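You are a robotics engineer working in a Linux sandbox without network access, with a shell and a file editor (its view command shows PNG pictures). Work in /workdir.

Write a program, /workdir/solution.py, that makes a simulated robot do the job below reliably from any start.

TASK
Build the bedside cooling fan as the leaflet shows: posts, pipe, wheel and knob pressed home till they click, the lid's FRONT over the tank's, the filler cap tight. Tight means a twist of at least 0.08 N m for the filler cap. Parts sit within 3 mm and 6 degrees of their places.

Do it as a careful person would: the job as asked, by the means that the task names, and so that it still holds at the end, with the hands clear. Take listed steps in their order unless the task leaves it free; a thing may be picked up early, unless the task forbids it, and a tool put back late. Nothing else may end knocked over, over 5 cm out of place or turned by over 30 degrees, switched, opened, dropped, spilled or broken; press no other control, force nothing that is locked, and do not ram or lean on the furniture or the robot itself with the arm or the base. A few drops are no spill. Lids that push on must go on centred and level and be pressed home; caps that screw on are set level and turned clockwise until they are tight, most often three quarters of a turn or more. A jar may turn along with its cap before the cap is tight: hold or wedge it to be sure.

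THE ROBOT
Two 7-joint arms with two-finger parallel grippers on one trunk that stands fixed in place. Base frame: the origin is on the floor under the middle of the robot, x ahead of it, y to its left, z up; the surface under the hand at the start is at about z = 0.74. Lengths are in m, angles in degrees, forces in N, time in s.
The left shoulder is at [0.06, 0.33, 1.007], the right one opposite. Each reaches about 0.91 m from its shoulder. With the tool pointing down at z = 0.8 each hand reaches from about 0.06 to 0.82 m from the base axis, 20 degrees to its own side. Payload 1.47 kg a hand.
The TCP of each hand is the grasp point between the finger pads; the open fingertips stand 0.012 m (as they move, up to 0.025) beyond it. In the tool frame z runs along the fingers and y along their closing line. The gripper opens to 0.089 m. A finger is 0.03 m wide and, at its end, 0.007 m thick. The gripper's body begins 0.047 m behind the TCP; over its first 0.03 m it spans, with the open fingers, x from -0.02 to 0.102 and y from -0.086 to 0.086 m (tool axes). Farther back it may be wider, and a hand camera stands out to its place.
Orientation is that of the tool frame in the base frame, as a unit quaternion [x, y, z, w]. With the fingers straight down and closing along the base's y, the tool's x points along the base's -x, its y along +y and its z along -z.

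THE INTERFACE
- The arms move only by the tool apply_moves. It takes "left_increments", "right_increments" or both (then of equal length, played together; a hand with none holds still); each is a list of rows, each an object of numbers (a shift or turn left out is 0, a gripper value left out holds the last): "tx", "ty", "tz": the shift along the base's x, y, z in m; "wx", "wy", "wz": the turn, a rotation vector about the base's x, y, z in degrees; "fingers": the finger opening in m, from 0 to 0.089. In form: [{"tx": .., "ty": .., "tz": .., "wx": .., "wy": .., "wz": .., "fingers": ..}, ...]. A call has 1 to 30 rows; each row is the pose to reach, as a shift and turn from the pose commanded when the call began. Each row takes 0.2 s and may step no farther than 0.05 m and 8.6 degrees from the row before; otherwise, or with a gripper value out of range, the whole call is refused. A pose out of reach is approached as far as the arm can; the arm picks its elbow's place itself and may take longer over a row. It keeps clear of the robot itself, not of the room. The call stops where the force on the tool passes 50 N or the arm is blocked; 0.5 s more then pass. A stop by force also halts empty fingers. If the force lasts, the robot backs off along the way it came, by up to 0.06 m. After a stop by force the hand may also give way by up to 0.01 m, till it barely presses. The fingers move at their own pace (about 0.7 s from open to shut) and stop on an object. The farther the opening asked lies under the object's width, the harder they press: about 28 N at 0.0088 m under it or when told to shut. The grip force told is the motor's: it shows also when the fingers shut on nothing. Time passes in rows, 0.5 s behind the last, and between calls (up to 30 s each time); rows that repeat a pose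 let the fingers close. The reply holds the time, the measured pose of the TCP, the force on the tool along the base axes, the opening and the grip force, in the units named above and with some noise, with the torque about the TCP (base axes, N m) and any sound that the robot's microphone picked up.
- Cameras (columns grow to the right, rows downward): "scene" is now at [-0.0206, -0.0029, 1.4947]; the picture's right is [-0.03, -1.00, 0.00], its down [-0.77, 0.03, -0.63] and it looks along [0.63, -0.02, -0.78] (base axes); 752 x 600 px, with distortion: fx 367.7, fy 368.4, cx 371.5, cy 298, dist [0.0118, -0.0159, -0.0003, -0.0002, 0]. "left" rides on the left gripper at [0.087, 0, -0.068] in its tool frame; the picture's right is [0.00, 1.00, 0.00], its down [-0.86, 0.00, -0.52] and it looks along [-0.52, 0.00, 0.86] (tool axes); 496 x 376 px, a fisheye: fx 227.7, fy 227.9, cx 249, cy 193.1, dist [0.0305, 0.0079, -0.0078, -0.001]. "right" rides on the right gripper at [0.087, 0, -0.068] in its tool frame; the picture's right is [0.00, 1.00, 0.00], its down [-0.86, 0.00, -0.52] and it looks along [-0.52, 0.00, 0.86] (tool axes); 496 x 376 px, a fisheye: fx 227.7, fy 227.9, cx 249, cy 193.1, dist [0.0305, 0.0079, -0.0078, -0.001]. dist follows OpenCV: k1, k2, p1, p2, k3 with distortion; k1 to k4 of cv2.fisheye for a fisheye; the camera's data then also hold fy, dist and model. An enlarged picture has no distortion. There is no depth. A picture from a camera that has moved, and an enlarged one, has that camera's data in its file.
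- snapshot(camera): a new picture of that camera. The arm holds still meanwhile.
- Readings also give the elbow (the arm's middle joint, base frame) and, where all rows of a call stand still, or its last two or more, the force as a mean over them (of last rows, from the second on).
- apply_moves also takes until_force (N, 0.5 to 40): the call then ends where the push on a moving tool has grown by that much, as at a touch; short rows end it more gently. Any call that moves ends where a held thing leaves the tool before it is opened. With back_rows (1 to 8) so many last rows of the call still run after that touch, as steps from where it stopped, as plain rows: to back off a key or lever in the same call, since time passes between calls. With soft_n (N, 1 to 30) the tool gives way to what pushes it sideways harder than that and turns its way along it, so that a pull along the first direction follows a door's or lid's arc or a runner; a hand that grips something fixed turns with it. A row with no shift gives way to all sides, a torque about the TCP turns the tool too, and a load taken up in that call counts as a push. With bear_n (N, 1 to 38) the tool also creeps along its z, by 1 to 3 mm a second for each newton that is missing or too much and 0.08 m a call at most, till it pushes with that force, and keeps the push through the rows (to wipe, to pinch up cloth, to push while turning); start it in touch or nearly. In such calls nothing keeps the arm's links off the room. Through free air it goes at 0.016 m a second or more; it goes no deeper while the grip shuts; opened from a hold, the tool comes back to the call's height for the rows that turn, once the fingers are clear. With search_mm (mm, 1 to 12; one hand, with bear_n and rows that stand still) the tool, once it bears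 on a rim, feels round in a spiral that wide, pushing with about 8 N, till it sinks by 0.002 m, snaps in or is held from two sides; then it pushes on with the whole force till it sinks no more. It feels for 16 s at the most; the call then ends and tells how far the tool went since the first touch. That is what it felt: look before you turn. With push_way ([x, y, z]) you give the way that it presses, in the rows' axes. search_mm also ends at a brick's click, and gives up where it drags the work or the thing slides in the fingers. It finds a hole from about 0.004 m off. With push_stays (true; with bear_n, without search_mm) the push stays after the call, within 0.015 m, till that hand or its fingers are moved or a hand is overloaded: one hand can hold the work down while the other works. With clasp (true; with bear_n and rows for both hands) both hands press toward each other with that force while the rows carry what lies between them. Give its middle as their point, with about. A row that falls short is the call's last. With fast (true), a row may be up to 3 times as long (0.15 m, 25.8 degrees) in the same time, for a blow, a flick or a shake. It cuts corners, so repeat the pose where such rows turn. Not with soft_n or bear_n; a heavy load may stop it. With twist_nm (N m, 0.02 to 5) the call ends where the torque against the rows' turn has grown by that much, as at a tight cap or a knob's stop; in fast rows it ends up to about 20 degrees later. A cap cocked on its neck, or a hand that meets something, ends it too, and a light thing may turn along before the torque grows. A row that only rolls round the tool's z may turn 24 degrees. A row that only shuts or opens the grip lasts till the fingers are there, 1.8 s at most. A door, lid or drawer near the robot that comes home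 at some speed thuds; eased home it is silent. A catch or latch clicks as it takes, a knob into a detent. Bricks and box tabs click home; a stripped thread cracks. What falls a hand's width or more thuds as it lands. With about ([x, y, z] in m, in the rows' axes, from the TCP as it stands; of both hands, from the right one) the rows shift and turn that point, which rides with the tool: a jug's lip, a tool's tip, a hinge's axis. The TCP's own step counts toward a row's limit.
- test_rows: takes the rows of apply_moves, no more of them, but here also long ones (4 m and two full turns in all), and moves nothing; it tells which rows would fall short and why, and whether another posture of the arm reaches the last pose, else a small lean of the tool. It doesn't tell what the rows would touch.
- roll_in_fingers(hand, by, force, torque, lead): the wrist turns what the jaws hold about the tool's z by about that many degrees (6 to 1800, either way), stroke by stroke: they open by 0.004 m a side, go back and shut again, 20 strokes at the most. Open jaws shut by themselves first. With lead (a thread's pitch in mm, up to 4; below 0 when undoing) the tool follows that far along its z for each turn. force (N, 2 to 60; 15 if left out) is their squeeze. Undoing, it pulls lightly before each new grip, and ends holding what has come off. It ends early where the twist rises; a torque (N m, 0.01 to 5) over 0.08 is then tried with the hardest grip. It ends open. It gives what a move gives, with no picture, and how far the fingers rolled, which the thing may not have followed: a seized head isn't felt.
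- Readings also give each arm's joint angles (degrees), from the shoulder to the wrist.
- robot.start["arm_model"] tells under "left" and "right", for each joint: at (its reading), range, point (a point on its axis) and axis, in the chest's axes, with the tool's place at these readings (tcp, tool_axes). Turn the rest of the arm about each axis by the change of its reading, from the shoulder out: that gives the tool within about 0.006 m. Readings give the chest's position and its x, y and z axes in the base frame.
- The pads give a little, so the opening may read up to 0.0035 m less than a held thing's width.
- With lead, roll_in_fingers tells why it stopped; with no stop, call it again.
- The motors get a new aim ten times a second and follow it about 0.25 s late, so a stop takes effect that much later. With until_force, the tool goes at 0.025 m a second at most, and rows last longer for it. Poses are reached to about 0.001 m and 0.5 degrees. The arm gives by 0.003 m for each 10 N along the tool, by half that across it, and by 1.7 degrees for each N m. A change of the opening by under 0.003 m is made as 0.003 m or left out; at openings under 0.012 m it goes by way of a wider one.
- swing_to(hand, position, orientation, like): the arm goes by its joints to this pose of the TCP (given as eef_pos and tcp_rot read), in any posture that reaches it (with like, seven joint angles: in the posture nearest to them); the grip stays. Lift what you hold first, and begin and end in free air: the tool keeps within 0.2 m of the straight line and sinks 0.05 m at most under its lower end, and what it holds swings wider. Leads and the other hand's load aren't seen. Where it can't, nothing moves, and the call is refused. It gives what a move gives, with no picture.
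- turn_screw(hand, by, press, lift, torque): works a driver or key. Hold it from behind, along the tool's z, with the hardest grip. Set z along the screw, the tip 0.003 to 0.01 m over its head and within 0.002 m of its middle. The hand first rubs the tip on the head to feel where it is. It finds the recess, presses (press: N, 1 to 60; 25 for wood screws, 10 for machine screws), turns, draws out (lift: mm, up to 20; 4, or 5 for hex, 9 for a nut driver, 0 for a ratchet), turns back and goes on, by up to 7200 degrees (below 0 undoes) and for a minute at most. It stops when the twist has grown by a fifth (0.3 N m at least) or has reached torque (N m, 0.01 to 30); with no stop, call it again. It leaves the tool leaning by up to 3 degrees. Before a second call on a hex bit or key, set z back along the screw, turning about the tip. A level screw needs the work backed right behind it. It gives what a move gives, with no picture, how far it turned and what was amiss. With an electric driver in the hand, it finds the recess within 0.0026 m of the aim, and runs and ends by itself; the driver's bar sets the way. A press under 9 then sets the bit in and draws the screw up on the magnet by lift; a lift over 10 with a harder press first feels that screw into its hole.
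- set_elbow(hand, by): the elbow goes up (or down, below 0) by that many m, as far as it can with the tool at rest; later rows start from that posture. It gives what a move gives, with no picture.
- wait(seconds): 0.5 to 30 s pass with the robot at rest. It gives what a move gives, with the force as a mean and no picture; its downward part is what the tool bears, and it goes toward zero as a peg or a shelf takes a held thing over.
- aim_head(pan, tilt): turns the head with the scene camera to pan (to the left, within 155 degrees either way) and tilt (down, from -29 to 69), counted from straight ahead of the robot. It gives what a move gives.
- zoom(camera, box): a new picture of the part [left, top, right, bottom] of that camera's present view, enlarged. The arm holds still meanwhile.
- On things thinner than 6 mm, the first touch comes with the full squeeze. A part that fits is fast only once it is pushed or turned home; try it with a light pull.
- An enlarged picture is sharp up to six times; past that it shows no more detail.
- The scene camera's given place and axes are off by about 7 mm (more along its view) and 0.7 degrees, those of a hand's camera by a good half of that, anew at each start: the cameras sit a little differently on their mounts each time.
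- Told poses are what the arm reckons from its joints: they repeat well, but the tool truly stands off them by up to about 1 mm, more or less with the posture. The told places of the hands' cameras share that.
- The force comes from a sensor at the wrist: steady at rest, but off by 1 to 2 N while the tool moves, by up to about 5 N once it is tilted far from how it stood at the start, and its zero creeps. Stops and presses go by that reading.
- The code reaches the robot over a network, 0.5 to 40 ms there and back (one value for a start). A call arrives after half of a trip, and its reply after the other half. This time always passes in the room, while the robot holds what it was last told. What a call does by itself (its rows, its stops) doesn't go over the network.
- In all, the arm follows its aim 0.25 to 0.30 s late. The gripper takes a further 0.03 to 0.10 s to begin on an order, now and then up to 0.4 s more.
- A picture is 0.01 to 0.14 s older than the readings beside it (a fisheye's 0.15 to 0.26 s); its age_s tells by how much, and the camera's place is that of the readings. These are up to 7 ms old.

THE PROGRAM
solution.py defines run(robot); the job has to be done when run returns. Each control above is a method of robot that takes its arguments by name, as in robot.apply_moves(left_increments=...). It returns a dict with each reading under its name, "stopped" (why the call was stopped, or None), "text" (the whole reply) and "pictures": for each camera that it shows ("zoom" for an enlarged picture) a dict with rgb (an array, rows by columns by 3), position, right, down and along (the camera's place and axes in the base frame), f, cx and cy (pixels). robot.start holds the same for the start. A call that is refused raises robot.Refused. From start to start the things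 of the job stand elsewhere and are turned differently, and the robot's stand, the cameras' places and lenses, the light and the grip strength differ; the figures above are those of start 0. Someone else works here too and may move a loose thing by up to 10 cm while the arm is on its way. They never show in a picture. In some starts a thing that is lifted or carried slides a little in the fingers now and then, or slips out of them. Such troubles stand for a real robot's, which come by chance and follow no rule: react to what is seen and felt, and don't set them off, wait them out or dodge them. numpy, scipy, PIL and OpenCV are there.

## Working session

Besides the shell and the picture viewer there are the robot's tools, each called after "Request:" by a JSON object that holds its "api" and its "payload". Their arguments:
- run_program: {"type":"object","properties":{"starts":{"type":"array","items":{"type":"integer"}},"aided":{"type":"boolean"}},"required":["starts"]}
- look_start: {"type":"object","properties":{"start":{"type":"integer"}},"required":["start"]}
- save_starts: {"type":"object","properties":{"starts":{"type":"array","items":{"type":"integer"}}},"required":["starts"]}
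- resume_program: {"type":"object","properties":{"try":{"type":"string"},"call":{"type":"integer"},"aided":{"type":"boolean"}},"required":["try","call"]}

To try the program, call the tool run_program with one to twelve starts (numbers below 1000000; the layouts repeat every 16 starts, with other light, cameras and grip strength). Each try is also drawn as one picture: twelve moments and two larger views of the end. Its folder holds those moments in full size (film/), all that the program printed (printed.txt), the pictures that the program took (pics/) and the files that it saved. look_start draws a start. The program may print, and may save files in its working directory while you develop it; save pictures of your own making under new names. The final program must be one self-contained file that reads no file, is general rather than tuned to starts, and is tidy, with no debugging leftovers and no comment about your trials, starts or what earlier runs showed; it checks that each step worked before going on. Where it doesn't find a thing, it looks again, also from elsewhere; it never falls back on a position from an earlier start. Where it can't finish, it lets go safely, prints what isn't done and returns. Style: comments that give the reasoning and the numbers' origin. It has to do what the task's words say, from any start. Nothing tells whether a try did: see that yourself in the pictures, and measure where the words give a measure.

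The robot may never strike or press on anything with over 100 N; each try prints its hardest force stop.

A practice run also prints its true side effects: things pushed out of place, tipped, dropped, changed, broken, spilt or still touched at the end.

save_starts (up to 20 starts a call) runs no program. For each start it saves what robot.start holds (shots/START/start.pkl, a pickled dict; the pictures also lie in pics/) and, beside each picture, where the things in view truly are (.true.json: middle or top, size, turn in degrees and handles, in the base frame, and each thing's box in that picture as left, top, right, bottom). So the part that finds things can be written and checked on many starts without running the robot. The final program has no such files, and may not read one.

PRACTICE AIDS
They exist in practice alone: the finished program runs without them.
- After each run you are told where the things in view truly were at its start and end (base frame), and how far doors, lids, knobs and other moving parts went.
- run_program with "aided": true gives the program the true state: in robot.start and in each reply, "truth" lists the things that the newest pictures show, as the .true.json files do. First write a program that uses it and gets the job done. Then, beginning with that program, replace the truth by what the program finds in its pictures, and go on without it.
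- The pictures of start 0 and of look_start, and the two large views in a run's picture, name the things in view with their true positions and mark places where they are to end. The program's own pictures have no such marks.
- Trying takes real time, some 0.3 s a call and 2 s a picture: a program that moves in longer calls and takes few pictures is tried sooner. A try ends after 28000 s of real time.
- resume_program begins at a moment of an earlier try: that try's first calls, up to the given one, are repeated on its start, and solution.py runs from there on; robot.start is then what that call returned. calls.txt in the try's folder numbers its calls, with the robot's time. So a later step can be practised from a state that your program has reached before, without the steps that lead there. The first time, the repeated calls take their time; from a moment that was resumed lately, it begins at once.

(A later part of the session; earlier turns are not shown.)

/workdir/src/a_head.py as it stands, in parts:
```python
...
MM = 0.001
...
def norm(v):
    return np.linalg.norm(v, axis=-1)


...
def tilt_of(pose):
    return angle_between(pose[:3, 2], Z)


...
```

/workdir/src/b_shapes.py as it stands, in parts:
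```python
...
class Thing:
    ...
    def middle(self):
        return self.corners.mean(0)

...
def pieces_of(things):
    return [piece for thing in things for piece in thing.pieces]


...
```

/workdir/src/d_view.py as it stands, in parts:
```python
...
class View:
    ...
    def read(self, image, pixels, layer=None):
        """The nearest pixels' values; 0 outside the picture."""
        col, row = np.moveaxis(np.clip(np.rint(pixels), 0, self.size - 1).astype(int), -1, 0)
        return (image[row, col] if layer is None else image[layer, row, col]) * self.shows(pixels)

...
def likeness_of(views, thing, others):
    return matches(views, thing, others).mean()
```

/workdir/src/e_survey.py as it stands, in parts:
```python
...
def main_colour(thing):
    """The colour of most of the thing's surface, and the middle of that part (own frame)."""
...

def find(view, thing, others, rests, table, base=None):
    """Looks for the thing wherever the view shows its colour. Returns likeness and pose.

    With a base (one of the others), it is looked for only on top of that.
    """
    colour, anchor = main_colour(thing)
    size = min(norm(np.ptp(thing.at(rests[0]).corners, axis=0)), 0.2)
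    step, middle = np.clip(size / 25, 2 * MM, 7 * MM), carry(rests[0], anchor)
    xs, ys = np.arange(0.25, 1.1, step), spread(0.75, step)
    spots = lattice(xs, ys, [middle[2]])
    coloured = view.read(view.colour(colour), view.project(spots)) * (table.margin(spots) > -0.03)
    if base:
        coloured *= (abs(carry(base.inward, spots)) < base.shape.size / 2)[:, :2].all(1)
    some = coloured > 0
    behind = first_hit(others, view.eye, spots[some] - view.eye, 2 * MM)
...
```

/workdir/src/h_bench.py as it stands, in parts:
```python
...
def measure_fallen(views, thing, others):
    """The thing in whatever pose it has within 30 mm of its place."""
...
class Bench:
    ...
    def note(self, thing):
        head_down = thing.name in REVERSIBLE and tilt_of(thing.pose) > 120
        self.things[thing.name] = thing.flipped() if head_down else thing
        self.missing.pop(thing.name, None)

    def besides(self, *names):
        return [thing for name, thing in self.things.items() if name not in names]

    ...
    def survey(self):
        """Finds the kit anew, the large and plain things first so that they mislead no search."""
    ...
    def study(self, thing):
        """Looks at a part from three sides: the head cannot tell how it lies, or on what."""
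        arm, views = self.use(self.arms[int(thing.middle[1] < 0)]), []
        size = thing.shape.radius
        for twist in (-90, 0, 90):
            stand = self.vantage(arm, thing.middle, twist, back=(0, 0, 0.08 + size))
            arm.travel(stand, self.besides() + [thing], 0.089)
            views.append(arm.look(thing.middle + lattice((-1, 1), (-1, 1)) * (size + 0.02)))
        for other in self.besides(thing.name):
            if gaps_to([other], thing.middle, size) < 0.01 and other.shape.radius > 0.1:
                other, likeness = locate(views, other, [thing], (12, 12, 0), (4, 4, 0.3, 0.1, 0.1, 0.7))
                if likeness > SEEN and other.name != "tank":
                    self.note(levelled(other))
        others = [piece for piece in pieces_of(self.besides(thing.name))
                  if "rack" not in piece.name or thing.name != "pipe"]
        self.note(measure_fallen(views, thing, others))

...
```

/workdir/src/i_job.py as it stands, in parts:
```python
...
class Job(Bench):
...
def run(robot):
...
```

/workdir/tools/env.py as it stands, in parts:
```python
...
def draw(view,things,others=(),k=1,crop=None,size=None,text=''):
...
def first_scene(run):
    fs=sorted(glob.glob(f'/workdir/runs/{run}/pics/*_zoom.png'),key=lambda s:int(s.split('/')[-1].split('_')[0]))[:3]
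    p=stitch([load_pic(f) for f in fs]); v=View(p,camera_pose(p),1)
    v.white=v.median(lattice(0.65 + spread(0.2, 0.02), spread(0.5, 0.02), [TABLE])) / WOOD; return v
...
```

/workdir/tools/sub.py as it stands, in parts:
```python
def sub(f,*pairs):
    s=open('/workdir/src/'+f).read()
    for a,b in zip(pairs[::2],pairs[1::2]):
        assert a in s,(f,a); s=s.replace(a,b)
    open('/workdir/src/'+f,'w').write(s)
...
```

```bash
cd /workdir && sed -n 271,520p src/i_job.py; cat src/z_dev.py
```

```text
        if arm.feel_to(tool((handling.entry + 10) * MM)) > 7 * MM:
            raise Trouble("it met something on its way down")
        self.sight_fan(arm, 3)
        for each in self.arms:
            each.sounds = ""
        high = self.find_way_in(arm, step, tool)
        if high is None:  # it is not held as thought: a fresh look and a fresh grip put that right
            arm.glide(shift(z=(tool(self.headroom(step)) - arm.pose)[2, 3]) @ arm.pose)
            self.put_down(self.plan.source)
            raise Trouble("it does not find its way in")
        if handling.clicks:
            arm.press(HARDEST_FIT, max(high, SNAP_WAY) + 2 * MM)
        elif high > (handling.drop + 1.5) * MM:
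            arm.press(10, high)
        self.let_go(arm)

    def seated(self, step):
        """The step's part as it would be in its seat, turned as little as its symmetry allows."""
        thing = self.things[step.name]
        yaw = yaw_of(inverse(self.seat(step)) @ thing.pose)
        return thing.at(self.seat(step) @ turn((yaw - wrap(yaw, HANDLING[step.name].symmetry)) * Z))

    def sits_right(self, step, felt=np.inf):
        """If the part was seen in its seat. Touch, if it is lower, tells the height better."""
        found, seated = self.things[step.name], self.seated(step)
        off, snap = found.middle - seated.middle, SNAP_WAY * HANDLING[step.name].clicks
        DEV("confirm", step.name, off @ seated.pose[:3, :3] / MM, turn_between(seated.pose, found.pose) @ seated.pose[:3, :3])
        return tilt_of(found.pose) < 5 and max(norm(off[:2]), min(off[2], felt) - snap) < 3.5 * MM

    def count_in(self, step):
        seated = self.seated(step)
        del self.things[step.name]
        self.note(replace(self.tank, load=(*self.tank.load, seated.at(self.tank.inward @ seated.pose))))

    def confirm(self, step):
        """Counts the part to the fan if it has clicked, or if a look shows it in its seat."""
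        arm, others, seated = self.plan.arm, self.besides(step.name), self.seated(step)
        if not arm.clicked:
            felt = (self.things[step.name].pose - seated.pose)[2, 3]
            back = 0.025 + 0.06 * (step.name == "lid")
            views = self.look_at(arm, arm.pose @ shift(z=-back), seated, others)
            found, likeness = measure_seated(views, seated, others)
            self.note(found)
            if likeness < SEEN - 0.05 or not self.sits_right(step, felt):
                raise Trouble("it does not sit right")
        self.count_in(step)

    def poise(self, step, holds, opening, rise):
        """Brings a hand over the part that was fitted last, in the first hold that suits.

        Returns the arm and the tool's pose at the part.
        """
        others = self.besides("tank") + [replace(self.tank, load=self.tank.load[:-1])]
        plans = []
        for arm in self.arms:
            merits, poses = rate_end(arm, step.name, np.array(holds), self.seat(step), others,
                                     opening - HANDLING[step.name].width * MM, rise, 0)
            plans += [(merit - k / 4 + 0.2 * (not arm.parked), arm, self.tank.inward @ pose @ hold)
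                      for k, (merit, pose, hold) in enumerate(zip(merits, poses, holds))]
        merit, arm, tool = max(plans, key=lambda plan: plan[0])
        DEV("push_home", arm.side, merit)
        if np.isinf(merit):
            raise OutOfReach("its top cannot be reached")
        self.use(arm).travel(shift(z=rise + 0.015) @ self.tank.pose @ tool, self.besides(), opening)
        self.sight_fan(arm, 6)
        arm.settle(shift(z=rise) @ self.tank.pose @ tool)
        return arm, self.tank.pose @ tool

    def push_home(self, step):
        """Presses on the part's top: a stiff fit slides in the pads."""
        top = shift(z=SHAPES[step.name].height) @ DOWN
        if step.name == "wheel":  # its top is a narrow ring, so the palm has to press
            opening, rise, holds = 0.076, 0.08, [top @ shift(z=PALM)]
        else:  # leaning fingertips press with their corners, 12 mm from their middle
            opening, rise = 0, 0.02
            holds = [top @ turn(lean * Y) @ shift(0.012 * (lean > 0), 0, -fingertip(0))
                     for lean in range(0, 31, 5)]
        arm, tool = self.poise(step, holds, opening, rise)
        high = arm.feel_to(shift(z=-5 * MM) @ tool, step=0.002) - 5 * MM
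        DEV("push_home high", high / MM)
        if not -4 * MM < high < SNAP_WAY + 4 * MM:
            raise Trouble("its top is not where it should be")
        arm.press(HARDEST_FIT + 4, 0.01)
        arm.glide(shift(z=rise + 0.015) @ tool, 0.01)
        if not arm.clicked:
            raise Trouble("it did not click")

    def screw_down(self, step):
        """Turns the cap tight. The wrist rolls about the tool's axis, so that must be the neck's."""
        arm, tool = self.poise(step, grips("cap")[0][:1], HANDLING["cap"].width * MM + TAKING_PLAY, 0.03)
        if arm.feel_to(tool) > 3 * MM:
            raise Trouble("the fingers met something on their way")
        arm.settle(tool)
        # The cap takes two turns and sinks by 4 mm. The twist is twice the least that counts as tight.
        reply = arm.call("roll_in_fingers", hand=arm.side, by=1200, force=25, torque=0.16, lead=2.5)
        DEV("push_home roll", reply["stopped"], reply["fingers rolled"], (arm.pose - tool)[:3, 3] / MM)
        arm.fingers(HANDLING["cap"].width * MM + TAKING_PLAY)
        arm.glide(shift(z=0.05) @ arm.pose, 0.01)
        if "torque asked" not in (reply["stopped"] or ""):
            raise Trouble(f"it is not tight ({reply['stopped'] or 'it turns freely'})")

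    # Making room

    def handier_place(self):
        """Where to slide the tank so that the hands reach over it best, or None if it stands well."""
        tank, others = self.tank, self.besides("tank")
        moves = np.vstack([np.zeros(3), lattice(np.arange(-0.28, 0.02, 0.01), spread(0.16, 0.02),
                                                spread(30, 15))])

        def slid(move):
            return moved(tank.pose, (*move[:2], 0), move[2] * Z)

        def is_free(move):
            edges = np.array([carry(slid(share * move), frame(84, 84, 5)[:, :3])
                              for share in np.linspace(0, 1, 9)])
            if self.table.margin(edges[-1]).min() < 0:
                return False
            gaps = gaps_to(others, edges, 0, 0.03).min(1)
            return gaps[-1] > 0.02 and gaps.min() > min(0.012, gaps[0] - MM)

        def effort(arm, tools, prices=0):
            """Per move: that of the easiest of these poses (in the tank's frame), as in rate_end."""
            strain = arm.posture((poses[:, None] @ tools).reshape(-1, 4, 4))[2].reshape(len(poses), -1)
            return (0.6 * np.maximum(strain, 0) ** 3 + 3 * (strain > 0.9) + prices).min(1)

        # The hardest poses are those with a panel over the posts, and that upright over the cap.
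        poses, efforts = np.array([slid(move) for move in moves]), []
        holds, prices = (column[:8] for column in grips("panel"))
        bringer = self.arms[int(self.things["panel rack"].pose[1, 3] < tank.pose[1, 3])]
        for yaw in range(0, 360, 90):
            over = turn(yaw * Z) @ shift(0, SOCKET * MM, 0.185)
            efforts.append(np.minimum(*(effort(bringer, over @ turn(flip * Z) @ holds, prices)
                                        for flip in (0, 180))))
        caps = np.array([upright(*np.array(NECK_AT) * MM, 0.27, yaw) @ DOWN for yaw in (0, 120, 240)])
        efforts.append(np.minimum(*(effort(arm, caps) for arm in self.arms)))
        prices = np.sum(efforts, axis=0) + norm(moves * (0.5, 0.5, 0.003))
        better = np.argsort(prices)[:sum(prices < prices[0] - 0.1)]
        return next((slid(move) for move in moves[better] if is_free(move)), None)

    def draw_tank_near(self):
        self.survey()
        self.require("tank")
        self.require("panel rack")
        tank, others = self.tank, self.besides("tank")
        goal, plans = self.handier_place(), []
        if goal is None:
            return
        for arm in self.arms:
            holds, prices = grips("tank")
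            merits, sources = rate_end(arm, "tank", holds, tank.pose, self.besides(), LEAVING_PLAY, 0, 0)
            k = np.argmax(merits - prices)
            plans.append(Plan(merits[k] - prices[k], arm, tank.inward @ sources[k] @ holds[k],
                              tank.pose, goal))
        plan = max(plans, key=lambda plan: plan.merit)
        if np.isinf(plan.merit):
            return
        tank, others = self.inspect(self.use(plan.arm), tank.pose @ plan.grip @ shift(z=-STAND_BACK), "tank")
        self.take(replace(plan, source=tank.pose), tank, others)
        plan.arm.glide(goal @ tank.inward @ plan.arm.pose, 0.005, until_force=12)
        self.let_go(plan.arm)
        self.survey()

    # The whole

    def attempt(self, number):
        """Takes a step on from where it stands."""
        step, in_hand = STEPS[number], any(arm.held for arm in self.arms)
        self.prepare()
        if step.name in self.missing or step.name == "pipe" and len(self.tank.load) == number and not in_hand:
            self.unsure.setdefault(step.name, {**self.missing, **self.things}[step.name])
        if step.name in self.unsure:
            self.recover(step.name)
            if self.sits_right(step):
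                self.count_in(step)
        if self.far_tank and not in_hand:
            self.far_tank = False
            self.draw_tank_near()
        if len(self.tank.load) == number:
            if not in_hand:
                self.fetch(step)
            self.deliver(step)
            self.confirm(step)
        if HANDLING[step.name].clicks and not any(arm.clicked for arm in self.arms):
            self.push_home(step)
        if step.name == "cap":
            self.screw_down(step)

    def carry_out(self, number):
        """Does one step, with a fresh look and a new try after each mishap. Returns if it worked."""
        name = STEPS[number].name
        for arm in self.arms:
            arm.sounds = ""
        for mishaps in range(TRIES):
            try:
                if mishaps:
                    self.back_off()
                    self.survey()
                self.attempt(number)
                return True
            except (Trouble, self.robot.Refused) as trouble:
                print(f"{name}: {trouble}")
                self.far_tank |= isinstance(trouble, OutOfReach)
                if name in self.things:
                    self.unsure.setdefault(name, self.things[name])
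        return False

    def landing(self, thing):
        """Where a part that has slipped out comes down if it falls straight."""
        for pose in (self.plan.source, self.plan.target):
            if norm((pose - thing.pose)[:2, 3]) < 0.01:
                return thing.at(pose)
        fall = min(first_hit(self.besides(), thing.pose[:3, 3], -Z[None])[0], thing.pose[2, 3] - TABLE)
        return thing.at(shift(z=-fall) @ thing.pose)

    def back_off(self):
        for arm in (arm for arm in self.arms if not arm.parked):
            if arm.lost:
                thing, arm.lost = self.landing(arm.lost), None
                self.missing[thing.name] = self.unsure[thing.name] = thing
            arm.glide(shift(z=0.05) @ arm.pose if arm.held else arm.pose @ shift(z=-0.05), 0.01)

    def withdraw(self):
        """Puts back what a hand still holds, and takes both hands away."""
        try:
            if any(arm.held for arm in self.arms):
                self.back_off()
                self.put_down(self.plan.source)
            self.use(None)
        except (Trouble, self.robot.Refused) as trouble:
            print("The hands could not be put away:", trouble)


def run(robot):
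    job = Job(robot)
    for number, step in enumerate(STEPS):
        if number < len(job.things["tank"].load if job.things else ()): continue  # DEV(
        # The small parts that stood before the tank are gone by the time the tall ones are due.
        job.far_tank = step.name == "pad" and STEPS[number - 1].name != "pad"
        if not job.carry_out(number):
            print("Not done:", ", ".join(step.name for step in STEPS[number:]))
            break
    else:
        print("The fan is built.")
    job.withdraw()


# ======== DEV ONLY ========
import time as _time, pickle as _pickle, traceback as _tb
np.set_printoptions(precision=2, suppress=True, linewidth=220)
_LOG=open('log.txt','w'); _S=dict(clock=0,n=0,calls=0,zooms=0,t0=_time.time()); _OUT=[]
def DEV(*a,views=None,thing=None,others=None):
    if views:
        _S['n']+=1; a=('#%d'%_S['n'],*a); cv2.imwrite('v%03d_%s_study.jpg'%(_S['n'],thing.name),np.hstack([_draw(v,thing,others,str(_S['n']))[:490] for v in views]),[1,85])
        _pickle.dump(dict(n=_S['n'],call=_S['calls'],views=[_venc(v) for v in views],thing=_enc(thing),others=[_enc(o) for o in others],args=None,result=thing.pose,L=0),_FITS); _FITS.flush()
    print('%6.1f c%d'%(_S['clock'],_S['calls']),*['%.2f'%v if isinstance(v,float) else v for v in a],file=_LOG,flush=True)
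def _draw(view,thing,others,text):
    im=np.ascontiguousarray(view.rgb[...,::-1])
    pts,_=view.visible_edges(thing,others)
    for u in view.project(pts): cv2.circle(im,tuple(np.rint(u*16).astype(int).tolist()),10,(255,0,255),-1,cv2.LINE_AA,4)
    if im.shape[1]>800:
        c=np.clip(view.project(thing.middle).astype(int)-248,0,view.size-496); im=im[c[1]:c[1]+496,c[0]:c[0]+496].copy()
    cv2.putText(im,text,(3,16),0,0.55,(0,255,255),1); return im
_locate=locate
def locate(views,thing,others,reach,freedom,axes=None,spins=((0,0,0),)):
    t0=_time.time(); r,l=_locate(views,thing,others,reach,freedom,axes,spins); _S['n']+=1
    R=np.eye(3) if axes is None else axes[:3,:3]
    DEV('  locate#%d'%_S['n'],thing.name,reach,'L',float(l),views[-1].likeness(r,others,np.zeros((1,3)),MM)[:,0],'d',(r.middle-thing.middle)@R/MM,turn_between(thing.pose,r.pose)@R,'at',r.pose[:3,3]/MM,'%.1fs'%(_time.time()-t0))
    cv2.imwrite('v%03d_%s.jpg'%(_S['n'],thing.name.replace(' ','')),np.hstack([_draw(v,r,others,'%d %s %.2f'%(_S['n'],thing.name,l))[:490] for v in views]),[1,85])
    _pickle.dump(dict(n=_S['n'],call=_S['calls'],views=[_venc(v) for v in views],thing=_enc(thing),others=[_enc(o) for o in others],args=(reach,freedom,axes,spins),result=r.pose,L=l),_FITS); _FITS.flush()
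    return r,l
_FITS=open('fits.pkl','wb')
def _venc(v): return dict(k=getattr(v,'k',None),pose=v.pose,white=v.white,truth=getattr(v,'truth',None),tool=v.in_front[0].pose if v.in_front else None,opening=getattr(v,'opening',0),side=getattr(v,'side',''))
_look=Arm.look
def _l(self,*a,**k):
    v=_look(self,*a,**k); v.k=_S['zooms']-1; v.truth=_S.get('truth'); v.opening=self.opening; v.side=self.side; return v
Arm.look=_l
_find=find
def find(view,thing,others,rests,table,base=None):
    l,p=_find(view,thing,others,rests,table,base); DEV('  find',thing.name,len(rests),float(l),p[:3,3]/MM); return l,p
def _wrap(cls,name,show):
    f=getattr(cls,name)
    def g(self,*a,**k):
        show(self,*a,**k); return f(self,*a,**k)
    setattr(cls,name,g)
def _enc(t): return (t.name,t.pose.tolist(),[_enc(l) for l in t.load])
def _dec(e): return Thing(e[0],SHAPES[e[0]],np.array(e[1]),tuple(map(_dec,e[2])))
def _mark(s,k):
    st=STEPS[k]; DEV('=== STEP',k,st.name,'real %.0f'%(_time.time()-_S['t0']))
    if s.table is None: return
    pics={c:{a:(b.shape if a=='rgb' else np.array(b).tolist()) for a,b in p.items()} for c,p in s.robot.start['pictures'].items()}
    open('state%02d.txt'%k,'w').write(repr(dict(calls=_S['calls'],things=[_enc(t) for t in s.things.values()],missing=[_enc(t) for t in s.missing.values()],table=s.table.sides.tolist(),sc=s.scene_correction.tolist(),arms=[(a.correction.tolist(),a.white.tolist(),a.parked) for a in s.arms],pics=pics)))
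_wrap(Job,'carry_out',_mark)
_STATE=None; _init=Job.__init__
def _i(s,robot):
    _init(s,robot)
    if _STATE:
        S=_STATE; s.things={e[0]:_dec(e) for e in S['things']}; s.missing={e[0]:_dec(e) for e in S['missing']}
        s.table=Table.__new__(Table); s.table.sides=np.array(S['table']); s.scene_correction=np.array(S['sc']); _S['calls']=S['calls']
        for a,(c,w,p) in zip(s.arms,S['arms']): a.correction,a.white,a.parked=np.array(c),np.array(w),p
        robot.start['pictures']={c:{a:(np.zeros(b,np.uint8) if a=='rgb' else b) for a,b in p.items()} for c,p in S['pics'].items()}
Job.__init__=_i
_wrap(Job,'take',lambda s,p,t,o:DEV('take',t.name,p.arm.side,'merit',float(p.merit),'lean',float(np.degrees(np.arctan2(p.grip[2,0],-p.grip[2,2]))),p.grip[:3,3]/MM))
for _n in('survey','calibrate','deliver','put_down','draw_tank_near','confirm','back_off'): _wrap(Job,_n,lambda s,*a,_n=_n,**k:DEV(_n))
_deliver=Job.deliver
def _d(self,step):
    _S['step']=step; return _deliver(self,step)
Job.deliver=_d
_wrap(Job,'let_go',lambda s,arm:DEV('let_go',arm.held.name,'foot in seat',(inverse(s.seat(_S['step']))@arm.pose@arm.held.pose)[:3,3]/MM if 'step' in _S and 'tank' in s.things else '',arm.sounds))
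_wrap(Arm,'press',lambda s,f,t,*a:DEV('press',f,t/MM))
_wrap(Trouble,'__init__',lambda s,*a:DEV('!!! TROUBLE',*a))
class _Robot:
    def __init__(s,r): s.r=r; s.start=r.start; s.Refused=r.Refused
    def __getattr__(s,name):
        def f(**k):
            try: r=getattr(s.r,name)(**k)
            except s.r.Refused as e: DEV('!!! REFUSED',name,e); raise
            _S['calls']+=1; _S['clock']=r.get('clock',_S['clock'])
            h=k.get('hand') or next((x[:-11] for x in k if x.endswith('_increments')),None)
            extra={a:b for a,b in r.items() if not a.startswith(('left_','right_','chest','head','left joints','right joints','stopped','stops so')) and a not in('text','truth','pictures','clock')}
            if h and h+'_eef_pos' in r:
                DEV('    .',name[:5],h[0],len(k.get(h+'_increments',[])),'u' if 'until_force' in k else '',np.array(r[h+'_eef_pos'])*1e3,'F',r[h+'_contact_force'],'T',r[h+'_wrist_torque'],'w',r[h+'_width']*1e3,'J',np.rint(r[h+'_joint angles']).astype(int),(r['stopped'] or '')[8:110].replace('the force on the tool changed by as much as was asked','TOUCH').split(';')[0],extra or '')
            elif extra and name!='zoom': DEV('    .',name,extra)
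            if name=='zoom': _S['zooms']+=1; _S['truth']=r.get('truth')
            if r.get('truth') and name=='zoom': DEV('    truth',[(t['name'].split()[-1],*[round(c*1e3) for c in t['centre']],t['yaw'],t['tilt']) for t in r['truth']])
            return r
        return f
_run=run
def run(robot):
    try: _run(_Robot(robot))
    except Exception: DEV(_tb.format_exc()); print(_tb.format_exc()[-600:])
    DEV('END real %.0f'%(_time.time()-_S['t0']))
```

```bash
cd /workdir && cat /tmp/m.py; cat tools/env.py; cat tools/t15.py; ls runs | tr '\n' ' '; cat dev/drops.py | head -80
```

```text
exec(open('/workdir/tools/env.py').read())
import resource
def mem(t): print(t, resource.getrusage(resource.RUSAGE_SELF).ru_maxrss//1024,'MB')
mem('import')
v=first_scene('018_start52'); mem('scene'); print(v.size)
class R: start={}
J=Job(R); J.scene=lambda: v
_f=find
def find(*a):
    r=_f(*a); mem(a[1].name); return r
J.survey()
"""exec the src files for offline work"""
import glob, pickle, time, sys
for _f in sorted(glob.glob('/workdir/src/[a-y]_*.py')): exec(compile(open(_f).read(),_f,'exec'))
np.set_printoptions(precision=2, suppress=True, linewidth=200)
def draw(view,things,others=(),k=1,crop=None,size=None,text=''):
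    im=np.ascontiguousarray(view.rgb[...,::-1]); lo=np.zeros(2)
    if crop is not None:
        p=view.project(np.vstack([t.corners for t in things])); c=(p.min(0)+p.max(0))/2; h=(p.max(0)-p.min(0)).max()/2*crop
        k=size/(2*h); lo=c-h; im=cv2.warpAffine(im,np.array([[k,0,-lo[0]*k],[0,k,-lo[1]*k]]),(size,size),flags=cv2.INTER_CUBIC)
    elif k!=1: im=cv2.warpAffine(im,np.array([[k,0,0.],[0,k,0]]),tuple((view.size*k).astype(int)),flags=cv2.INTER_CUBIC)
    for t in things:
        pts,_=view.visible_edges(t,[o for o in list(things)+list(others) if o is not t])
        for u in (view.project(pts)-lo)*k: cv2.circle(im,tuple(np.rint(u*16).astype(int)),12,(255,0,255),-1,cv2.LINE_AA,4)
    cv2.putText(im,text,(3,13),0,0.42,(0,255,255),1)
    return im
def sheet(ims,cols,name='tmp/a.png'):
    h=max(i.shape[0] for i in ims); w=max(i.shape[1] for i in ims); M=np.zeros((-(-len(ims)//cols)*h,cols*w,3),np.uint8)
    for k,i in enumerate(ims): M[k//cols*h:k//cols*h+i.shape[0],k%cols*w:k%cols*w+i.shape[1]]=i
    cv2.imwrite('/workdir/'+name,M)
def from_truth(t):
    n=t['name'].split()[-1]; s=SHAPES[n]; P=upright(*t['centre'],t['yaw'])
    return Thing(n,s,P@shift(z=-s.height/2))
import json
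def dec(e): return Thing(e[0],SHAPES[e[0]],np.array(e[1]),tuple(map(dec,e[2])))
def load_view(run,e):
    f=sorted(glob.glob(f'/workdir/runs/{run}/pics/*_zoom.png'),key=lambda s:int(s.split('/')[-1].split('_')[0]))[e['k']]
    p=json.load(open(f[:-3]+'json')); p['rgb']=cv2.imread(f)[...,::-1].copy()
    v=View(p,e['pose'],e['white'],[Thing('fingers',finger_shape(e['opening']),e['tool'])] if e['tool'] is not None else ()); v.truth=e['truth']; v.tool=e['tool']; v.side=e['side']; v.opening=e['opening']; return v
def load_fits(run):
    f=open(f'/workdir/runs/{run}/fits.pkl','rb'); out=[]
    while True:
        try: out.append(pickle.load(f))
        except EOFError: return out
def DEV(*a,**k): print('   DEV',*['%.2f'%v if isinstance(v,float) else v for v in a])
def load_job(run,k):
    class R: start={}
    S=eval(open(f'/workdir/runs/{run}/state{k:02d}.txt').read()); s=Job(R)
    s.things={e[0]:dec(e) for e in S['things']}; s.missing={}
    s.table=Table.__new__(Table); s.table.sides=np.array(S['table']); return s
def load_pic(f):
    p=json.load(open(f[:-3]+'json')); p['rgb']=cv2.imread(f)[...,::-1].copy(); return p
def first_scene(run):
    fs=sorted(glob.glob(f'/workdir/runs/{run}/pics/*_zoom.png'),key=lambda s:int(s.split('/')[-1].split('_')[0]))[:3]
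    p=stitch([load_pic(f) for f in fs]); v=View(p,camera_pose(p),1)
    v.white=v.median(lattice(0.65 + spread(0.2, 0.02), spread(0.5, 0.02), [TABLE])) / WOOD; return v
def job_at(run,k,call):
    J=load_job(run,k)
    for e in load_fits(run):
        if e['call']>call: break
        if e['thing'][0] in J.things:
            if e['call']>call-15:
                for o in e['others']:
                    if o[0] in J.things and len(o[2])==len(J.things[o[0]].load): J.note(dec(o))
                J.note(J.things[e['thing'][0]].at(e['result']))
    return J
def load_drops(pattern='019_*'):
    out=[]
    for d in sorted(glob.glob('/workdir/runs/'+pattern)):
        f=open(d+'/drops.pkl','rb')
        while True:
            try: r=pickle.load(f)
            except EOFError: break
            r['run']=d.split('/')[-1]; r['tag']=r['run'][-2:]+r['name']; out.append(r)
    return out
def drop_scene(r):
    fs=sorted(glob.glob(f'/workdir/runs/{r["run"]}/pics/*_zoom.png'),key=lambda s:int(s.split('/')[-1].split('_')[0]))[r['k0']:r['k0']+3]
    p=stitch([load_pic(f) for f in fs]); v=View(p,r['sc']@camera_pose(p),1)
    v.white=v.median(lattice(0.65 + spread(0.2, 0.02), spread(0.5, 0.02), [TABLE])) / WOOD; return v
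from env import *
def chain(J,k):
    st=STEPS[k]
    for _ in range(4):
        t0=time.time(); thing,others=J.source(st.name); p=J.plan_step(st,thing,others,J.arms)
        print('  at',thing.middle,'tilt %.0f head %.0f'%(tilt_of(thing.pose),heading(thing.pose[:3,2])),'direct',p and round(p.merit,2))
        if p and p.merit>GOOD_PLAN: return
        m,pose=J.stopover(st,thing,others)
        if not m>(p.merit+.3 if p else -np.inf): return
        q=plan_move(J.arms,thing,pose,others,LIFT,2*MM); print('   move',q.arm.side,round(q.merit,2),'lean %.0f'%np.degrees(np.arctan2(q.grip[2,0],-q.grip[2,2])),'%.1fs'%(time.time()-t0)); J.things={o.name:o for o in others}; J.note(thing.at(q.target))
def lay(J,n,x,y,yaw,dz=0):
    t=part(n); J.note(t.at(shift(x,y,dz)@lying(t)[int(yaw%360/8)]))
J=load_job('016_start23',4); t=J.things['pipe']; J.note(t.at(moved(t.pose,(.449,.172,.752)-t.middle,180*Z,t.middle))); print('pipe'); chain(J,4)
for yaw in (48,228):
    J=load_job('016_start21',3); lay(J,'motor',.72,-.101,yaw); print('motor'); chain(J,3)
for n,k,x,y,yaw in (('post',9,.43,.3,20),('post',9,.58,.2,100),('pump',1,.5,-.16,80),('wheel',5,.65,-.09,80),('knob',18,.42,-.3,80),('cap',19,.5,-.25,80),('float',2,.52,-.45,80)):
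    J=load_job('016_start28',k); lay(J,n,x,y,yaw); print(n); chain(J,k)
002_start0 003_start0 004_start10 005_start10 006_start10 007_start17 007_start19 007_start21 007_start23 007_start29 007_start30 008_start18 008_start20 008_start24 008_start25 008_start28 009_start29 010_start29 011_start18 011_start28 012_start17 012_start28 013_start17 013_start20 013_start25 013_start28 014_start17 014_start28 015_start17 015_start20 015_start25 015_start28 016_start18 016_start19 016_start21 016_start23 016_start28 016_start30 017_start21 017_start23 017_start30 017_start32 017_start38 017_start40 017_start42 017_start43 017_start45 017_start47 018_start48 018_start49 018_start50 018_start51 018_start52 018_start55 018_start57 018_start60 018_start62 018_start69 018_start71 018_start78 019_start17 019_start18 019_start20 019_start21 019_start23 019_start24 019_start25 019_start28 
# ---- dataset of dropped parts ----
def _run(robot):
    job=Job(robot); job.prepare()
    seed=int(robot.start['pictures']['scene']['rgb'].sum()); rng=np.random.default_rng(seed)
    out=open('drops.pkl','wb')
    names=['pad','post','panel','grille','lid']+list(rng.permutation(['basket','float','knob','cap','wheel']))+[rng.choice(['motor','pump'])]
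    for name in map(str,names):
      try:
        DEV('=== STEP',name)
        if name in ('pad','post','panel','grille'):
            rack=job.things[('panel' if name=='grille' else name)+' rack']
        thing,others=job.source(name)
        plan=plan_move(job.arms,thing,thing.pose,others,LIFT,0); arm=job.use(plan.arm)
        old=thing; thing=job.inspect(arm,plan.source@plan.grip@shift(z=-STAND_BACK-0.06*(name=='lid')),thing,others)
        if name in job.things: job.note(thing)
        else: others[-1]=others[-1].at(shift(*(thing.middle-old.middle)[:2])@others[-1].pose)
        job.take(plan_move([arm],thing,thing.pose,others,LIFT,0),thing,others)
        arm.glide(shift(z=LIFT)@arm.pose,0.01)
        foot=TABLE+(0.1 if name in('basket','float','pump','motor') else 0.18)
        p=arm.polar(arm.pose); p[:2]=arm.polar(shift(*job.tank.middle)@DOWN)[:2]; p[1]=min(p[1],0.6); p[2]+=foot-(arm.pose@arm.held.pose)[2,3]; p[5]+=rng.uniform(-40,40)
        path=arm.route(arm.from_polar(*p),job.besides(),arm.opening)
        d=np.cumsum(norm(np.diff([arm.pose[:3,3]]+[q[:3,3] for q in path],axis=0)))
        k=min(np.searchsorted(d,rng.uniform(0.04,min(0.36,0.9*d[-1]))),27); path=(path+path[-1:]*2)[:k+3]; s=arm.pose; held,arm.held=arm.held,None
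        arm.play([[*(q-s)[:3,3],*turn_between(s,q)]+([min(arm.opening+0.02,0.089)] if i>=k else []) for i,q in enumerate(path)])
        lost=held.at(path[k]@held.pose)
        arm.glide(arm.pose@shift(z=-0.03)); arm.call('wait',seconds=2)
        scene=job.scene(); k0=_S['zooms']-3
        truth=robot.snapshot(camera='scene').get('truth') or []
        cand=[t for t in truth if t['name'].endswith(name) and not any(norm(np.array(t['centre'])-q.middle)<0.025 and t['tilt']<6 for q in pieces_of(job.besides()) if q.name==name)]
        if cand: spot=np.array(cand[0]['centre'])
        else:
            l,pose=max((find(scene,lost,job.besides(),r,job.table) for r in rests_of(lost)),key=lambda f:f[0]); spot=lost.at(pose).middle
        DEV('dropped',name,lost.middle/MM,'->',spot/MM,cand[:1])
        views=[]; rec=dict(name=name,lost=_enc(lost),source=thing.pose,others=[_enc(o) for o in job.besides()],k0=k0,sc=job.scene_correction,true=cand[:1],spot=spot,table=job.table.sides)
        try:
            arm=job.use(job.arms[int(spot[1]<0)]); r=lost.shape.radius
            for twist in(-90,0,90):
                arm.travel(job.vantage(arm,spot,twist,0,(0,0,0.08+r)),job.besides(),0.089)
                views.append(_venc(arm.look(spot+lattice((-1,1),(-1,1))*(r+0.02))))
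        except Trouble: pass
        _pickle.dump(dict(rec,views=views),out); out.flush()
      except Exception as e:
        DEV(_tb.format_exc()[-500:])
        try:
            for arm in job.arms:
                if not arm.parked: arm.held=None; arm.fingers(0.07); arm.glide(arm.pose@shift(z=-0.05))
        except Exception: pass
```

```bash
cd /workdir && ls runs/018_start52 | head -20; ls shots | tr '\n' ' '; ls shots/0 shots/0/pics 2>/dev/null; python3 -c "
import json,glob
f=glob.glob('/workdir/shots/0/**/*scene*.true.json',recursive=True)[0]
print(json.dumps(json.load(open(f)))[:1500])"
```

```text
calls.txt
film
film.png
fits.pkl
log.txt
pics
printed.txt
solution.py
0 1 10 11 12 13 14 15 2 3 4 5 6 7 8 9 shots/0:
pics
start.pkl

shots/0/pics:
000_left.json
000_left.png
000_left.true.json
000_right.json
000_right.png
000_right.true.json
000_scene.json
000_scene.png
000_scene.true.json
{"time_s": 0.0, "things": [{"name": "fan tank", "centre": [0.646, 0.006, 0.771], "size": [0.168, 0.168, 0.062], "yaw": -95.0, "tilt": 0, "foot_top_z": [0.74, 0.802], "box": [327, 243, 396, 302]}, {"name": "pump basket", "centre": [0.472, -0.017, 0.758], "size": [0.034, 0.034, 0.036], "yaw": -48.0, "tilt": 0, "foot_top_z": [0.74, 0.776], "box": [366, 316, 382, 337]}, {"name": "water pump", "centre": [0.68, -0.485, 0.771], "size": [0.027, 0.027, 0.062], "yaw": -41.0, "tilt": 0, "foot_top_z": [0.74, 0.802], "box": [536, 246, 552, 266]}, {"name": "level float", "centre": [0.568, -0.545, 0.751], "size": [0.028, 0.027, 0.022], "yaw": -110.0, "tilt": 0, "foot_top_z": [0.74, 0.762], "box": [572, 284, 587, 297]}, {"name": "fan motor", "centre": [0.801, -0.109, 0.767], "size": [0.04, 0.04, 0.053], "yaw": 15.0, "tilt": 0, "foot_top_z": [0.74, 0.793], "box": [395, 221, 409, 241]}, {"name": "straw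 pad", "centre": [0.695, 0.447, 0.815], "size": [0.096, 0.015, 0.138], "yaw": 8.0, "tilt": 0, "foot_top_z": [0.746, 0.884], "box": [176, 215, 204, 279]}, {"name": "straw pad", "centre": [0.701, 0.401, 0.815], "size": [0.096, 0.015, 0.138], "yaw": 8.0, "tilt": 0, "foot_top_z": [0.746, 0.884], "box": [197, 213, 221, 277]}, {"name": "straw pad", "centre": [0.707, 0.356, 0.815], "size": [0.096, 0.015, 0.138], "yaw": 8.0, "tilt": 0, "foot_top_z": [0.746, 0.884]}, {"name": "louvred side panel", "centre": [0.622, 0.276, 0.805], "size": [0.132, 0.004, 0.119], "yaw": 8.0, "tilt": 2, "foot_top_z": [0.746, 
```

```bash
cd /workdir && cat > tools/t21.py <<'E'
from env import *
from multiprocessing import Pool
runs=sorted(d.split('/')[-1] for p in sys.argv[1:] for d in glob.glob('/workdir/runs/'+p))
def one(run):
    import env
    L=int(run.split('start')[1])%16
    truth=json.load(open(f'/workdir/shots/{L}/pics/000_scene.true.json'))['things']
    class R: start={}
    v=first_scene(run); J=Job(R); J.scene=lambda: v; t0=time.time(); J.survey()
    s='%s L%d %.0fs miss=%s '%(run,L,time.time()-t0,list(J.missing))
    for n in ('tank','basket','pump','float','motor','pipe','wheel','lid','knob','cap','post rack','pad rack','panel rack'):
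        if n not in J.things: continue
        t=J.things[n]; l=likeness_of([v],t,J.besides(n)); tr=[q for q in truth if q['name'].endswith(n)]
        s+=' %s %.2f'%(n[:5],l)+('/%.0f'%(norm(t.middle[:2]-tr[0]['centre'][:2])/MM) if tr else '')+('T%d'%tilt_of(t.pose) if tilt_of(t.pose)>5 else '')
    return s
with Pool(2) as p:
    for s in p.imap(one,runs): print(s,flush=True)
E
export OMP_NUM_THREADS=1; cd tools && time python3 t21.py '018_*' '017_start3[28]' '017_start4*' '016_start1*'
```

```text
016_start18 L2 30s miss=[]  tank 0.72/15 baske 0.86/12 pump 0.75/14 float 0.81/14 motor 0.76/13 pipe 0.79/17 wheel 0.80/15 lid 0.79/14 knob 0.79 cap 0.87 post  0.71 pad r 0.83 panel 0.70
016_start19 L3 33s miss=[]  tank 0.80/15 baske 0.84/15 pump 0.76/17 float 0.80/16 motor 0.74/20 pipe 0.78/17T87 wheel 0.77/19 lid 0.81/18 knob 0.79 cap 0.87 post  0.80 pad r 0.79 panel 0.70
017_start32 L0 33s miss=[]  tank 0.62/15 baske 0.86/13 pump 0.77/22 float 0.78/19 motor 0.74/29 pipe 0.75/14T87 wheel 0.78/19 lid 0.65/20 knob 0.77 cap 0.87 post  0.76 pad r 0.78 panel 0.66
017_start38 L6 38s miss=[]  tank 0.75/5 baske 0.84/4 pump 0.73/5 float 0.78/6 motor 0.72/6 pipe 0.74/4T86 wheel 0.77/5 lid 0.83/5 knob 0.76 cap 0.83 post  0.74 pad r 0.74 panel 0.65
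017_start40 L8 34s miss=[]  tank 0.78/5 baske 0.84/3 pump 0.75/5 float 0.81/6 motor 0.78/4 pipe 0.76/4T86 wheel 0.81/5 lid 0.84/4 knob 0.79 cap 0.86 post  0.78 pad r 0.79 panel 0.68
017_start42 L10 41s miss=[]  tank 0.70/9 baske 0.84/10 pump 0.75/7 float 0.80/6 motor 0.77/7 pipe 0.75/9T86 wheel 0.81/9 lid 0.80/8 knob 0.77 cap 0.84 post  0.72 pad r 0.80 panel 0.67
017_start43 L11 33s miss=[]  tank 0.72/20 baske 0.88/21 pump 0.75/20 float 0.80/25 motor 0.76/23 pipe 0.79/19T86 wheel 0.79/26 lid 0.76/25 knob 0.78 cap 0.87 post  0.69 pad r 0.79 panel 0.67
017_start45 L13 37s miss=[]  tank 0.74/9 baske 0.86/8 pump 0.71/9 float 0.81/11 motor 0.78/8 pipe 0.79/11 wheel 0.82/9 lid 0.80/10 knob 0.79 cap 0.85 post  0.77 pad r 0.80 panel 0.68
017_start47 L15 36s miss=[]  tank 0.74/8 baske 0.84/9 pump 0.76/7 float 0.80/5 motor 0.72/8 pipe 0.75/14 wheel 0.78/7 lid 0.79/6 knob 0.78 cap 0.86 post  0.69 pad r 0.78 panel 0.66
018_start48 L0 38s miss=[]  tank 0.77/13 baske 0.86/11 pump 0.74/12 float 0.80/11 motor 0.75/15 pipe 0.75/12T86 wheel 0.79/12 lid 0.81/13 knob 0.79 cap 0.86 post  0.74 pad r 0.82 panel 0.70
018_start49 L1 40s miss=[]  tank 0.78/3 baske 0.88/4 pump 0.74/3 float 0.83/3 motor 0.77/5 pipe 0.77/4T86 wheel 0.79/1 lid 0.82/1 knob 0.83 cap 0.87 post  0.80 pad r 0.82 panel 0.65
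018_start50 L2 34s miss=[]  tank 0.72/6 baske 0.87/3 pump 0.77/6 float 0.81/7 motor 0.78/5 pipe 0.80/12 wheel 0.80/6 lid 0.84/1 knob 0.80 cap 0.86 post  0.73 pad r 0.83 panel 0.66
018_start51 L3 36s miss=[]  tank 0.70/13 baske 0.83/12 pump 0.75/15 float 0.78/16 motor 0.73/23 pipe 0.76/13T87 wheel 0.77/20 lid 0.69/22 knob 0.77 cap 0.86 post  0.68 pad r 0.77 panel 0.62
018_start52 L4 36s miss=[]  tank 0.68/20 baske 0.88/18 pump 0.75/18 float 0.82/18 motor 0.76/20 pipe 0.74/20T86 wheel 0.78/21 lid 0.80/20 knob 0.79 cap 0.88 post  0.74 pad r 0.78 panel 0.68
018_start55 L7 47s miss=[]  tank 0.72/24 baske 0.87/23 pump 0.76/24 float 0.83/27 motor 0.77/24 pipe 0.58/375T86 wheel 0.79/27 lid 0.79/29 knob 0.78 cap 0.84 post  0.72 pad r 0.76 panel 0.65
018_start57 L9 43s miss=[]  tank 0.71/6 baske 0.85/5 pump 0.75/5 float 0.81/6 motor 0.75/2 pipe 0.78/4T87 wheel 0.78/6 lid 0.80/9 knob 0.78 cap 0.83 post  0.67 pad r 0.77 panel 0.65
018_start60 L12 42s miss=[]  tank 0.75/13 baske 0.86/15 pump 0.75/18 float 0.78/25 motor 0.77/11 pipe 0.80/12 wheel 0.76/17 lid 0.72/21 knob 0.78 cap 0.86 post  0.73 pad r 0.79 panel 0.66
018_start62 L14 37s miss=[]  tank 0.76/23 baske 0.88/23 pump 0.78/23 float 0.83/23 motor 0.72/25 pipe 0.75/23T86 wheel 0.81/23 lid 0.86/24 knob 0.81 cap 0.86 post  0.77 pad r 0.78 panel 0.72
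018_start69 L5 43s miss=[]  tank 0.74/9 baske 0.83/8 pump 0.72/12 float 0.80/9 motor 0.75/12 pipe 0.76/8T86 wheel 0.76/13 lid 0.82/15 knob 0.78 cap 0.82 post  0.68 pad r 0.76 panel 0.74
018_start71 L7 42s miss=[]  tank 0.75/4 baske 0.86/4 pump 0.77/7 float 0.82/12 motor 0.78/6 pipe 0.52/12T87 wheel 0.81/8 lid 0.82/10 knob 0.79 cap 0.84 post  0.75 pad r 0.76 panel 0.67
018_start78 L14 36s miss=[]  tank 0.70/26 baske 0.87/27 pump 0.78/29 float 0.82/26 motor 0.78/37 pipe 0.81/26T86 wheel 0.80/32 lid 0.79/29 knob 0.80 cap 0.86 post  0.76 pad r 0.82 panel 0.68
real	6m53.790s
user	13m2.818s
sys	0m2.256s
```

```bash
cd /workdir/tools && cat > /tmp/a.py <<'E'
exec(open('/workdir/tools/env.py').read())
class R: start={}
v=first_scene('018_start55'); J=Job(R); J.scene=lambda: v
_f=find
def find(*a):
    r=_f(*a); print(a[1].name,len(a[3]),r[0],r[1][:3,3]); return r
J.survey()
pickle.dump({n:(t.name,t.pose) for n,t in J.things.items()},open('/tmp/j55.pkl','wb'))
im=draw(v,J.besides(),k=0.8); cv2.imwrite('/workdir/tmp/a.png',im); print(im.shape)
E
python3 /tmp/a.py; grep -n 'find pipe' ../runs/018_start55/log.txt
```

```text
leaflet 21 0.6953771690917171 [ 0.82 -0.02  0.74]
tank 60 0.7672822330446649 [ 0.62 -0.01  0.74]
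lid 60 0.8612677182766866 [ 0.69 -0.34  0.74]
post rack 60 0.7168593645464894 [0.42 0.31 0.74]
pad rack 60 0.819527597187026 [0.56 0.42 0.74]
panel rack 60 0.6545742339698476 [0.63 0.23 0.74]
basket 1 0.8616981878743877 [0.48 0.02 0.74]
float 1 0.8280755988552109 [ 0.51 -0.52  0.74]
knob 1 0.7826525456617948 [ 0.46 -0.39  0.74]
cap 1 0.8426039830616181 [ 0.44 -0.33  0.74]
wheel 1 0.8074622260242541 [ 0.64 -0.17  0.74]
motor 1 0.772015856913721 [ 0.56 -0.15  0.74]
pump 1 0.7619738528708451 [ 0.44 -0.09  0.74]
pipe 1 0.4374225754322494 [0.78 0.14 0.74]
pipe 45 0.5806582232294284 [0.82 0.1  0.75]
(481, 1434, 3)
18:   7.1 c5   find pipe 1 0.44 [779.47 136.92 740.28]
19:   7.1 c5   find pipe 45 0.58 [819.67  95.04 747.75]
225: 403.2 c181   find pipe 1 0.45 [805.7  137.63 740.09]
226: 403.2 c181   find pipe 45 0.62 [420.54 137.9  746.96]
240: 403.2 c184   find pipe 1 0.45 [805.37 137.22 740.02]
241: 403.2 c184   find pipe 45 0.64 [421.12 137.74 747.03]
272: 481.8 c203   find pipe 1 0.36 [ 832.42 -626.    739.99]
273: 481.8 c203   find pipe 45 0.66 [421.66 136.81 746.89]
```

View /workdir/tmp/a.png

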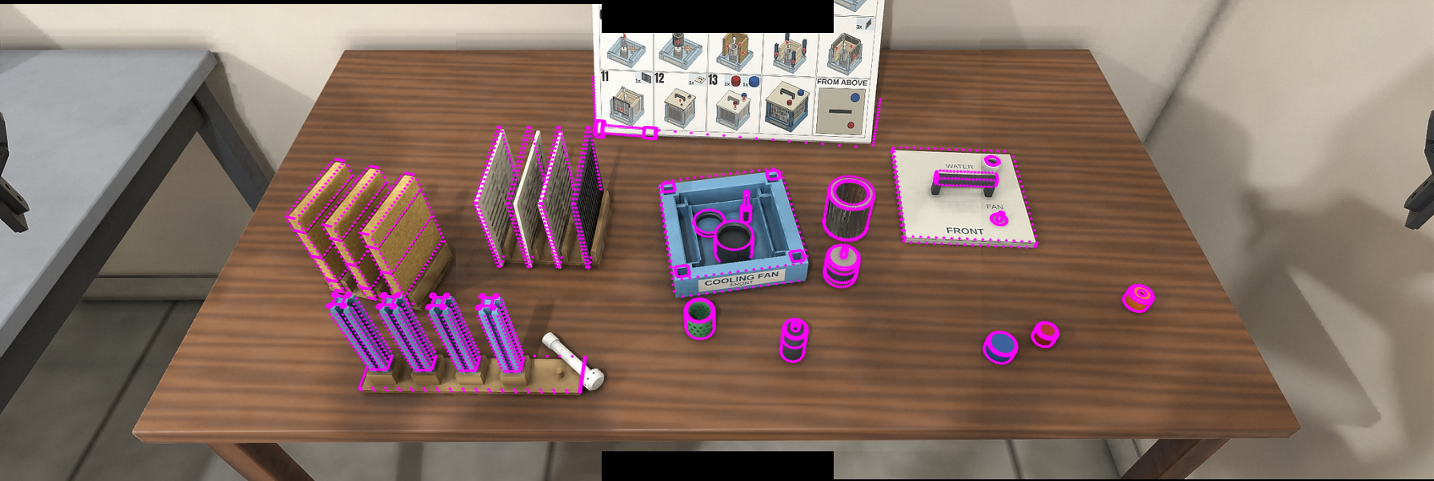

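```bash
cd /workdir && cat tools/sub.py && python3 - <<'E'
import sys; sys.path.insert(0,'tools')
from sub import *
sub('src/e_survey.py','''def find(view, thing, others, rests, table, base=None):''','''def backdrop(thing, others):
    """The pipe may lie across a rack, whose rough model would then seem to hide it."""
    return [piece for piece in pieces_of(others) if thing.name != "pipe" or "rack" not in piece.name]


def find(view, thing, others, rests, table, base=None):''',
'''    colour, anchor = main_colour(thing)
''','''    (colour, anchor), others = main_colour(thing), backdrop(thing, others)
''')
sub('src/h_bench.py','''        others = [piece for piece in pieces_of(self.besides(thing.name))
                  if "rack" not in piece.name or thing.name != "pipe"]
        self.note(measure_fallen(views, thing, others))''','''        self.note(measure_fallen(views, thing, backdrop(thing, self.besides(thing.name))))''')
E
export OMP_NUM_THREADS=1; cd tools && time python3 t21.py '018_start5[015]' '018_start71' '01[67]_start23' '016_start19' '018_start60' | sed 's/tank.*motor/ /'
```

```text
def sub(f,*pairs):
    s=open('/workdir/src/'+f).read()
    for a,b in zip(pairs[::2],pairs[1::2]):
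        assert a in s,(f,a); s=s.replace(a,b)
    open('/workdir/src/'+f,'w').write(s)
def between(f,a,b,new):
    s=open('/workdir/src/'+f).read(); i=s.index(a); j=s.index(b,i+1) if b else len(s)
    open('/workdir/src/'+f,'w').write(s[:i]+new+s[j:])
016_start19 L3 38s miss=[]    0.74/20 pipe 0.78/17T87 wheel 0.77/19 lid 0.81/18 knob 0.79 cap 0.87 post  0.80 pad r 0.79 panel 0.70
016_start23 L7 43s miss=[]    0.76/17 pipe 0.66/13T87 wheel 0.80/17 lid 0.72/19 knob 0.76 cap 0.84 post  0.72 pad r 0.81 panel 0.65
017_start23 L7 43s miss=[]    0.76/17 pipe 0.66/13T87 wheel 0.80/17 lid 0.72/19 knob 0.76 cap 0.84 post  0.72 pad r 0.81 panel 0.65
018_start50 L2 35s miss=[]    0.78/5 pipe 0.80/12 wheel 0.80/6 lid 0.84/1 knob 0.80 cap 0.86 post  0.73 pad r 0.83 panel 0.66
018_start51 L3 37s miss=[]    0.73/23 pipe 0.76/13T87 wheel 0.77/20 lid 0.69/22 knob 0.77 cap 0.86 post  0.68 pad r 0.77 panel 0.62
018_start55 L7 48s miss=[]    0.77/24 pipe 0.58/375T86 wheel 0.79/27 lid 0.79/29 knob 0.78 cap 0.84 post  0.72 pad r 0.76 panel 0.65
018_start60 L12 38s miss=[]    0.77/11 pipe 0.80/12 wheel 0.76/17 lid 0.72/21 knob 0.78 cap 0.86 post  0.73 pad r 0.79 panel 0.66
018_start71 L7 38s miss=[]    0.78/6 pipe 0.52/12T87 wheel 0.81/8 lid 0.82/10 knob 0.79 cap 0.84 post  0.75 pad r 0.76 panel 0.67Traceback (most recent call last):
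  File "<stdin>", line 3, in <module>
  File "/workdir/tools/sub.py", line 2, in sub
    s=open('/workdir/src/'+f).read()
      ~~~~^^^^^^^^^^^^^^^^^^^
FileNotFoundError: [Errno 2] No such file or directory: '/workdir/src/src/e_survey.py'

real	2m48.157s
user	5m16.883s
sys	0m1.207s
```

```bash
cd /workdir && grep -c backdrop src/*.py | grep -v ':0'; python3 - <<'E'
import sys; sys.path.insert(0,'tools')
from sub import *
if 'backdrop' not in open('src/e_survey.py').read():
  sub('e_survey.py','''def find(view, thing, others, rests, table, base=None):''','''def backdrop(thing, others):
    """The pipe may lie across a rack, whose rough model would then seem to hide it."""
    return [piece for piece in pieces_of(others) if thing.name != "pipe" or "rack" not in piece.name]


def find(view, thing, others, rests, table, base=None):''',
'''    colour, anchor = main_colour(thing)
''','''    (colour, anchor), others = main_colour(thing), backdrop(thing, others)
''')
  sub('h_bench.py','''        others = [piece for piece in pieces_of(self.besides(thing.name))
                  if "rack" not in piece.name or thing.name != "pipe"]
        self.note(measure_fallen(views, thing, others))''','''        self.note(measure_fallen(views, thing, backdrop(thing, self.besides(thing.name))))''')
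E
export OMP_NUM_THREADS=1; cd tools && time python3 t21.py '018_start5[05]' '018_start71' '017_start23'  | sed 's/tank.*motor/ /'
```

```text
017_start23 L7 42s miss=[]    0.76/17 pipe 0.75/13T87 wheel 0.80/17 lid 0.72/19 knob 0.76 cap 0.84 post  0.72 pad r 0.81 panel 0.65
018_start50 L2 33s miss=[]    0.78/5 pipe 0.81/12 wheel 0.80/6 lid 0.84/1 knob 0.80 cap 0.86 post  0.73 pad r 0.83 panel 0.66
018_start55 L7 46s miss=[]    0.77/24 pipe 0.77/22T87 wheel 0.79/27 lid 0.79/29 knob 0.78 cap 0.84 post  0.73 pad r 0.76 panel 0.65
018_start71 L7 41s miss=[]    0.78/6 pipe 0.78/2T87 wheel 0.81/8 lid 0.82/10 knob 0.79 cap 0.84 post  0.75 pad r 0.76 panel 0.67
real	1m23.722s
user	2m41.325s
sys	0m0.748s
```

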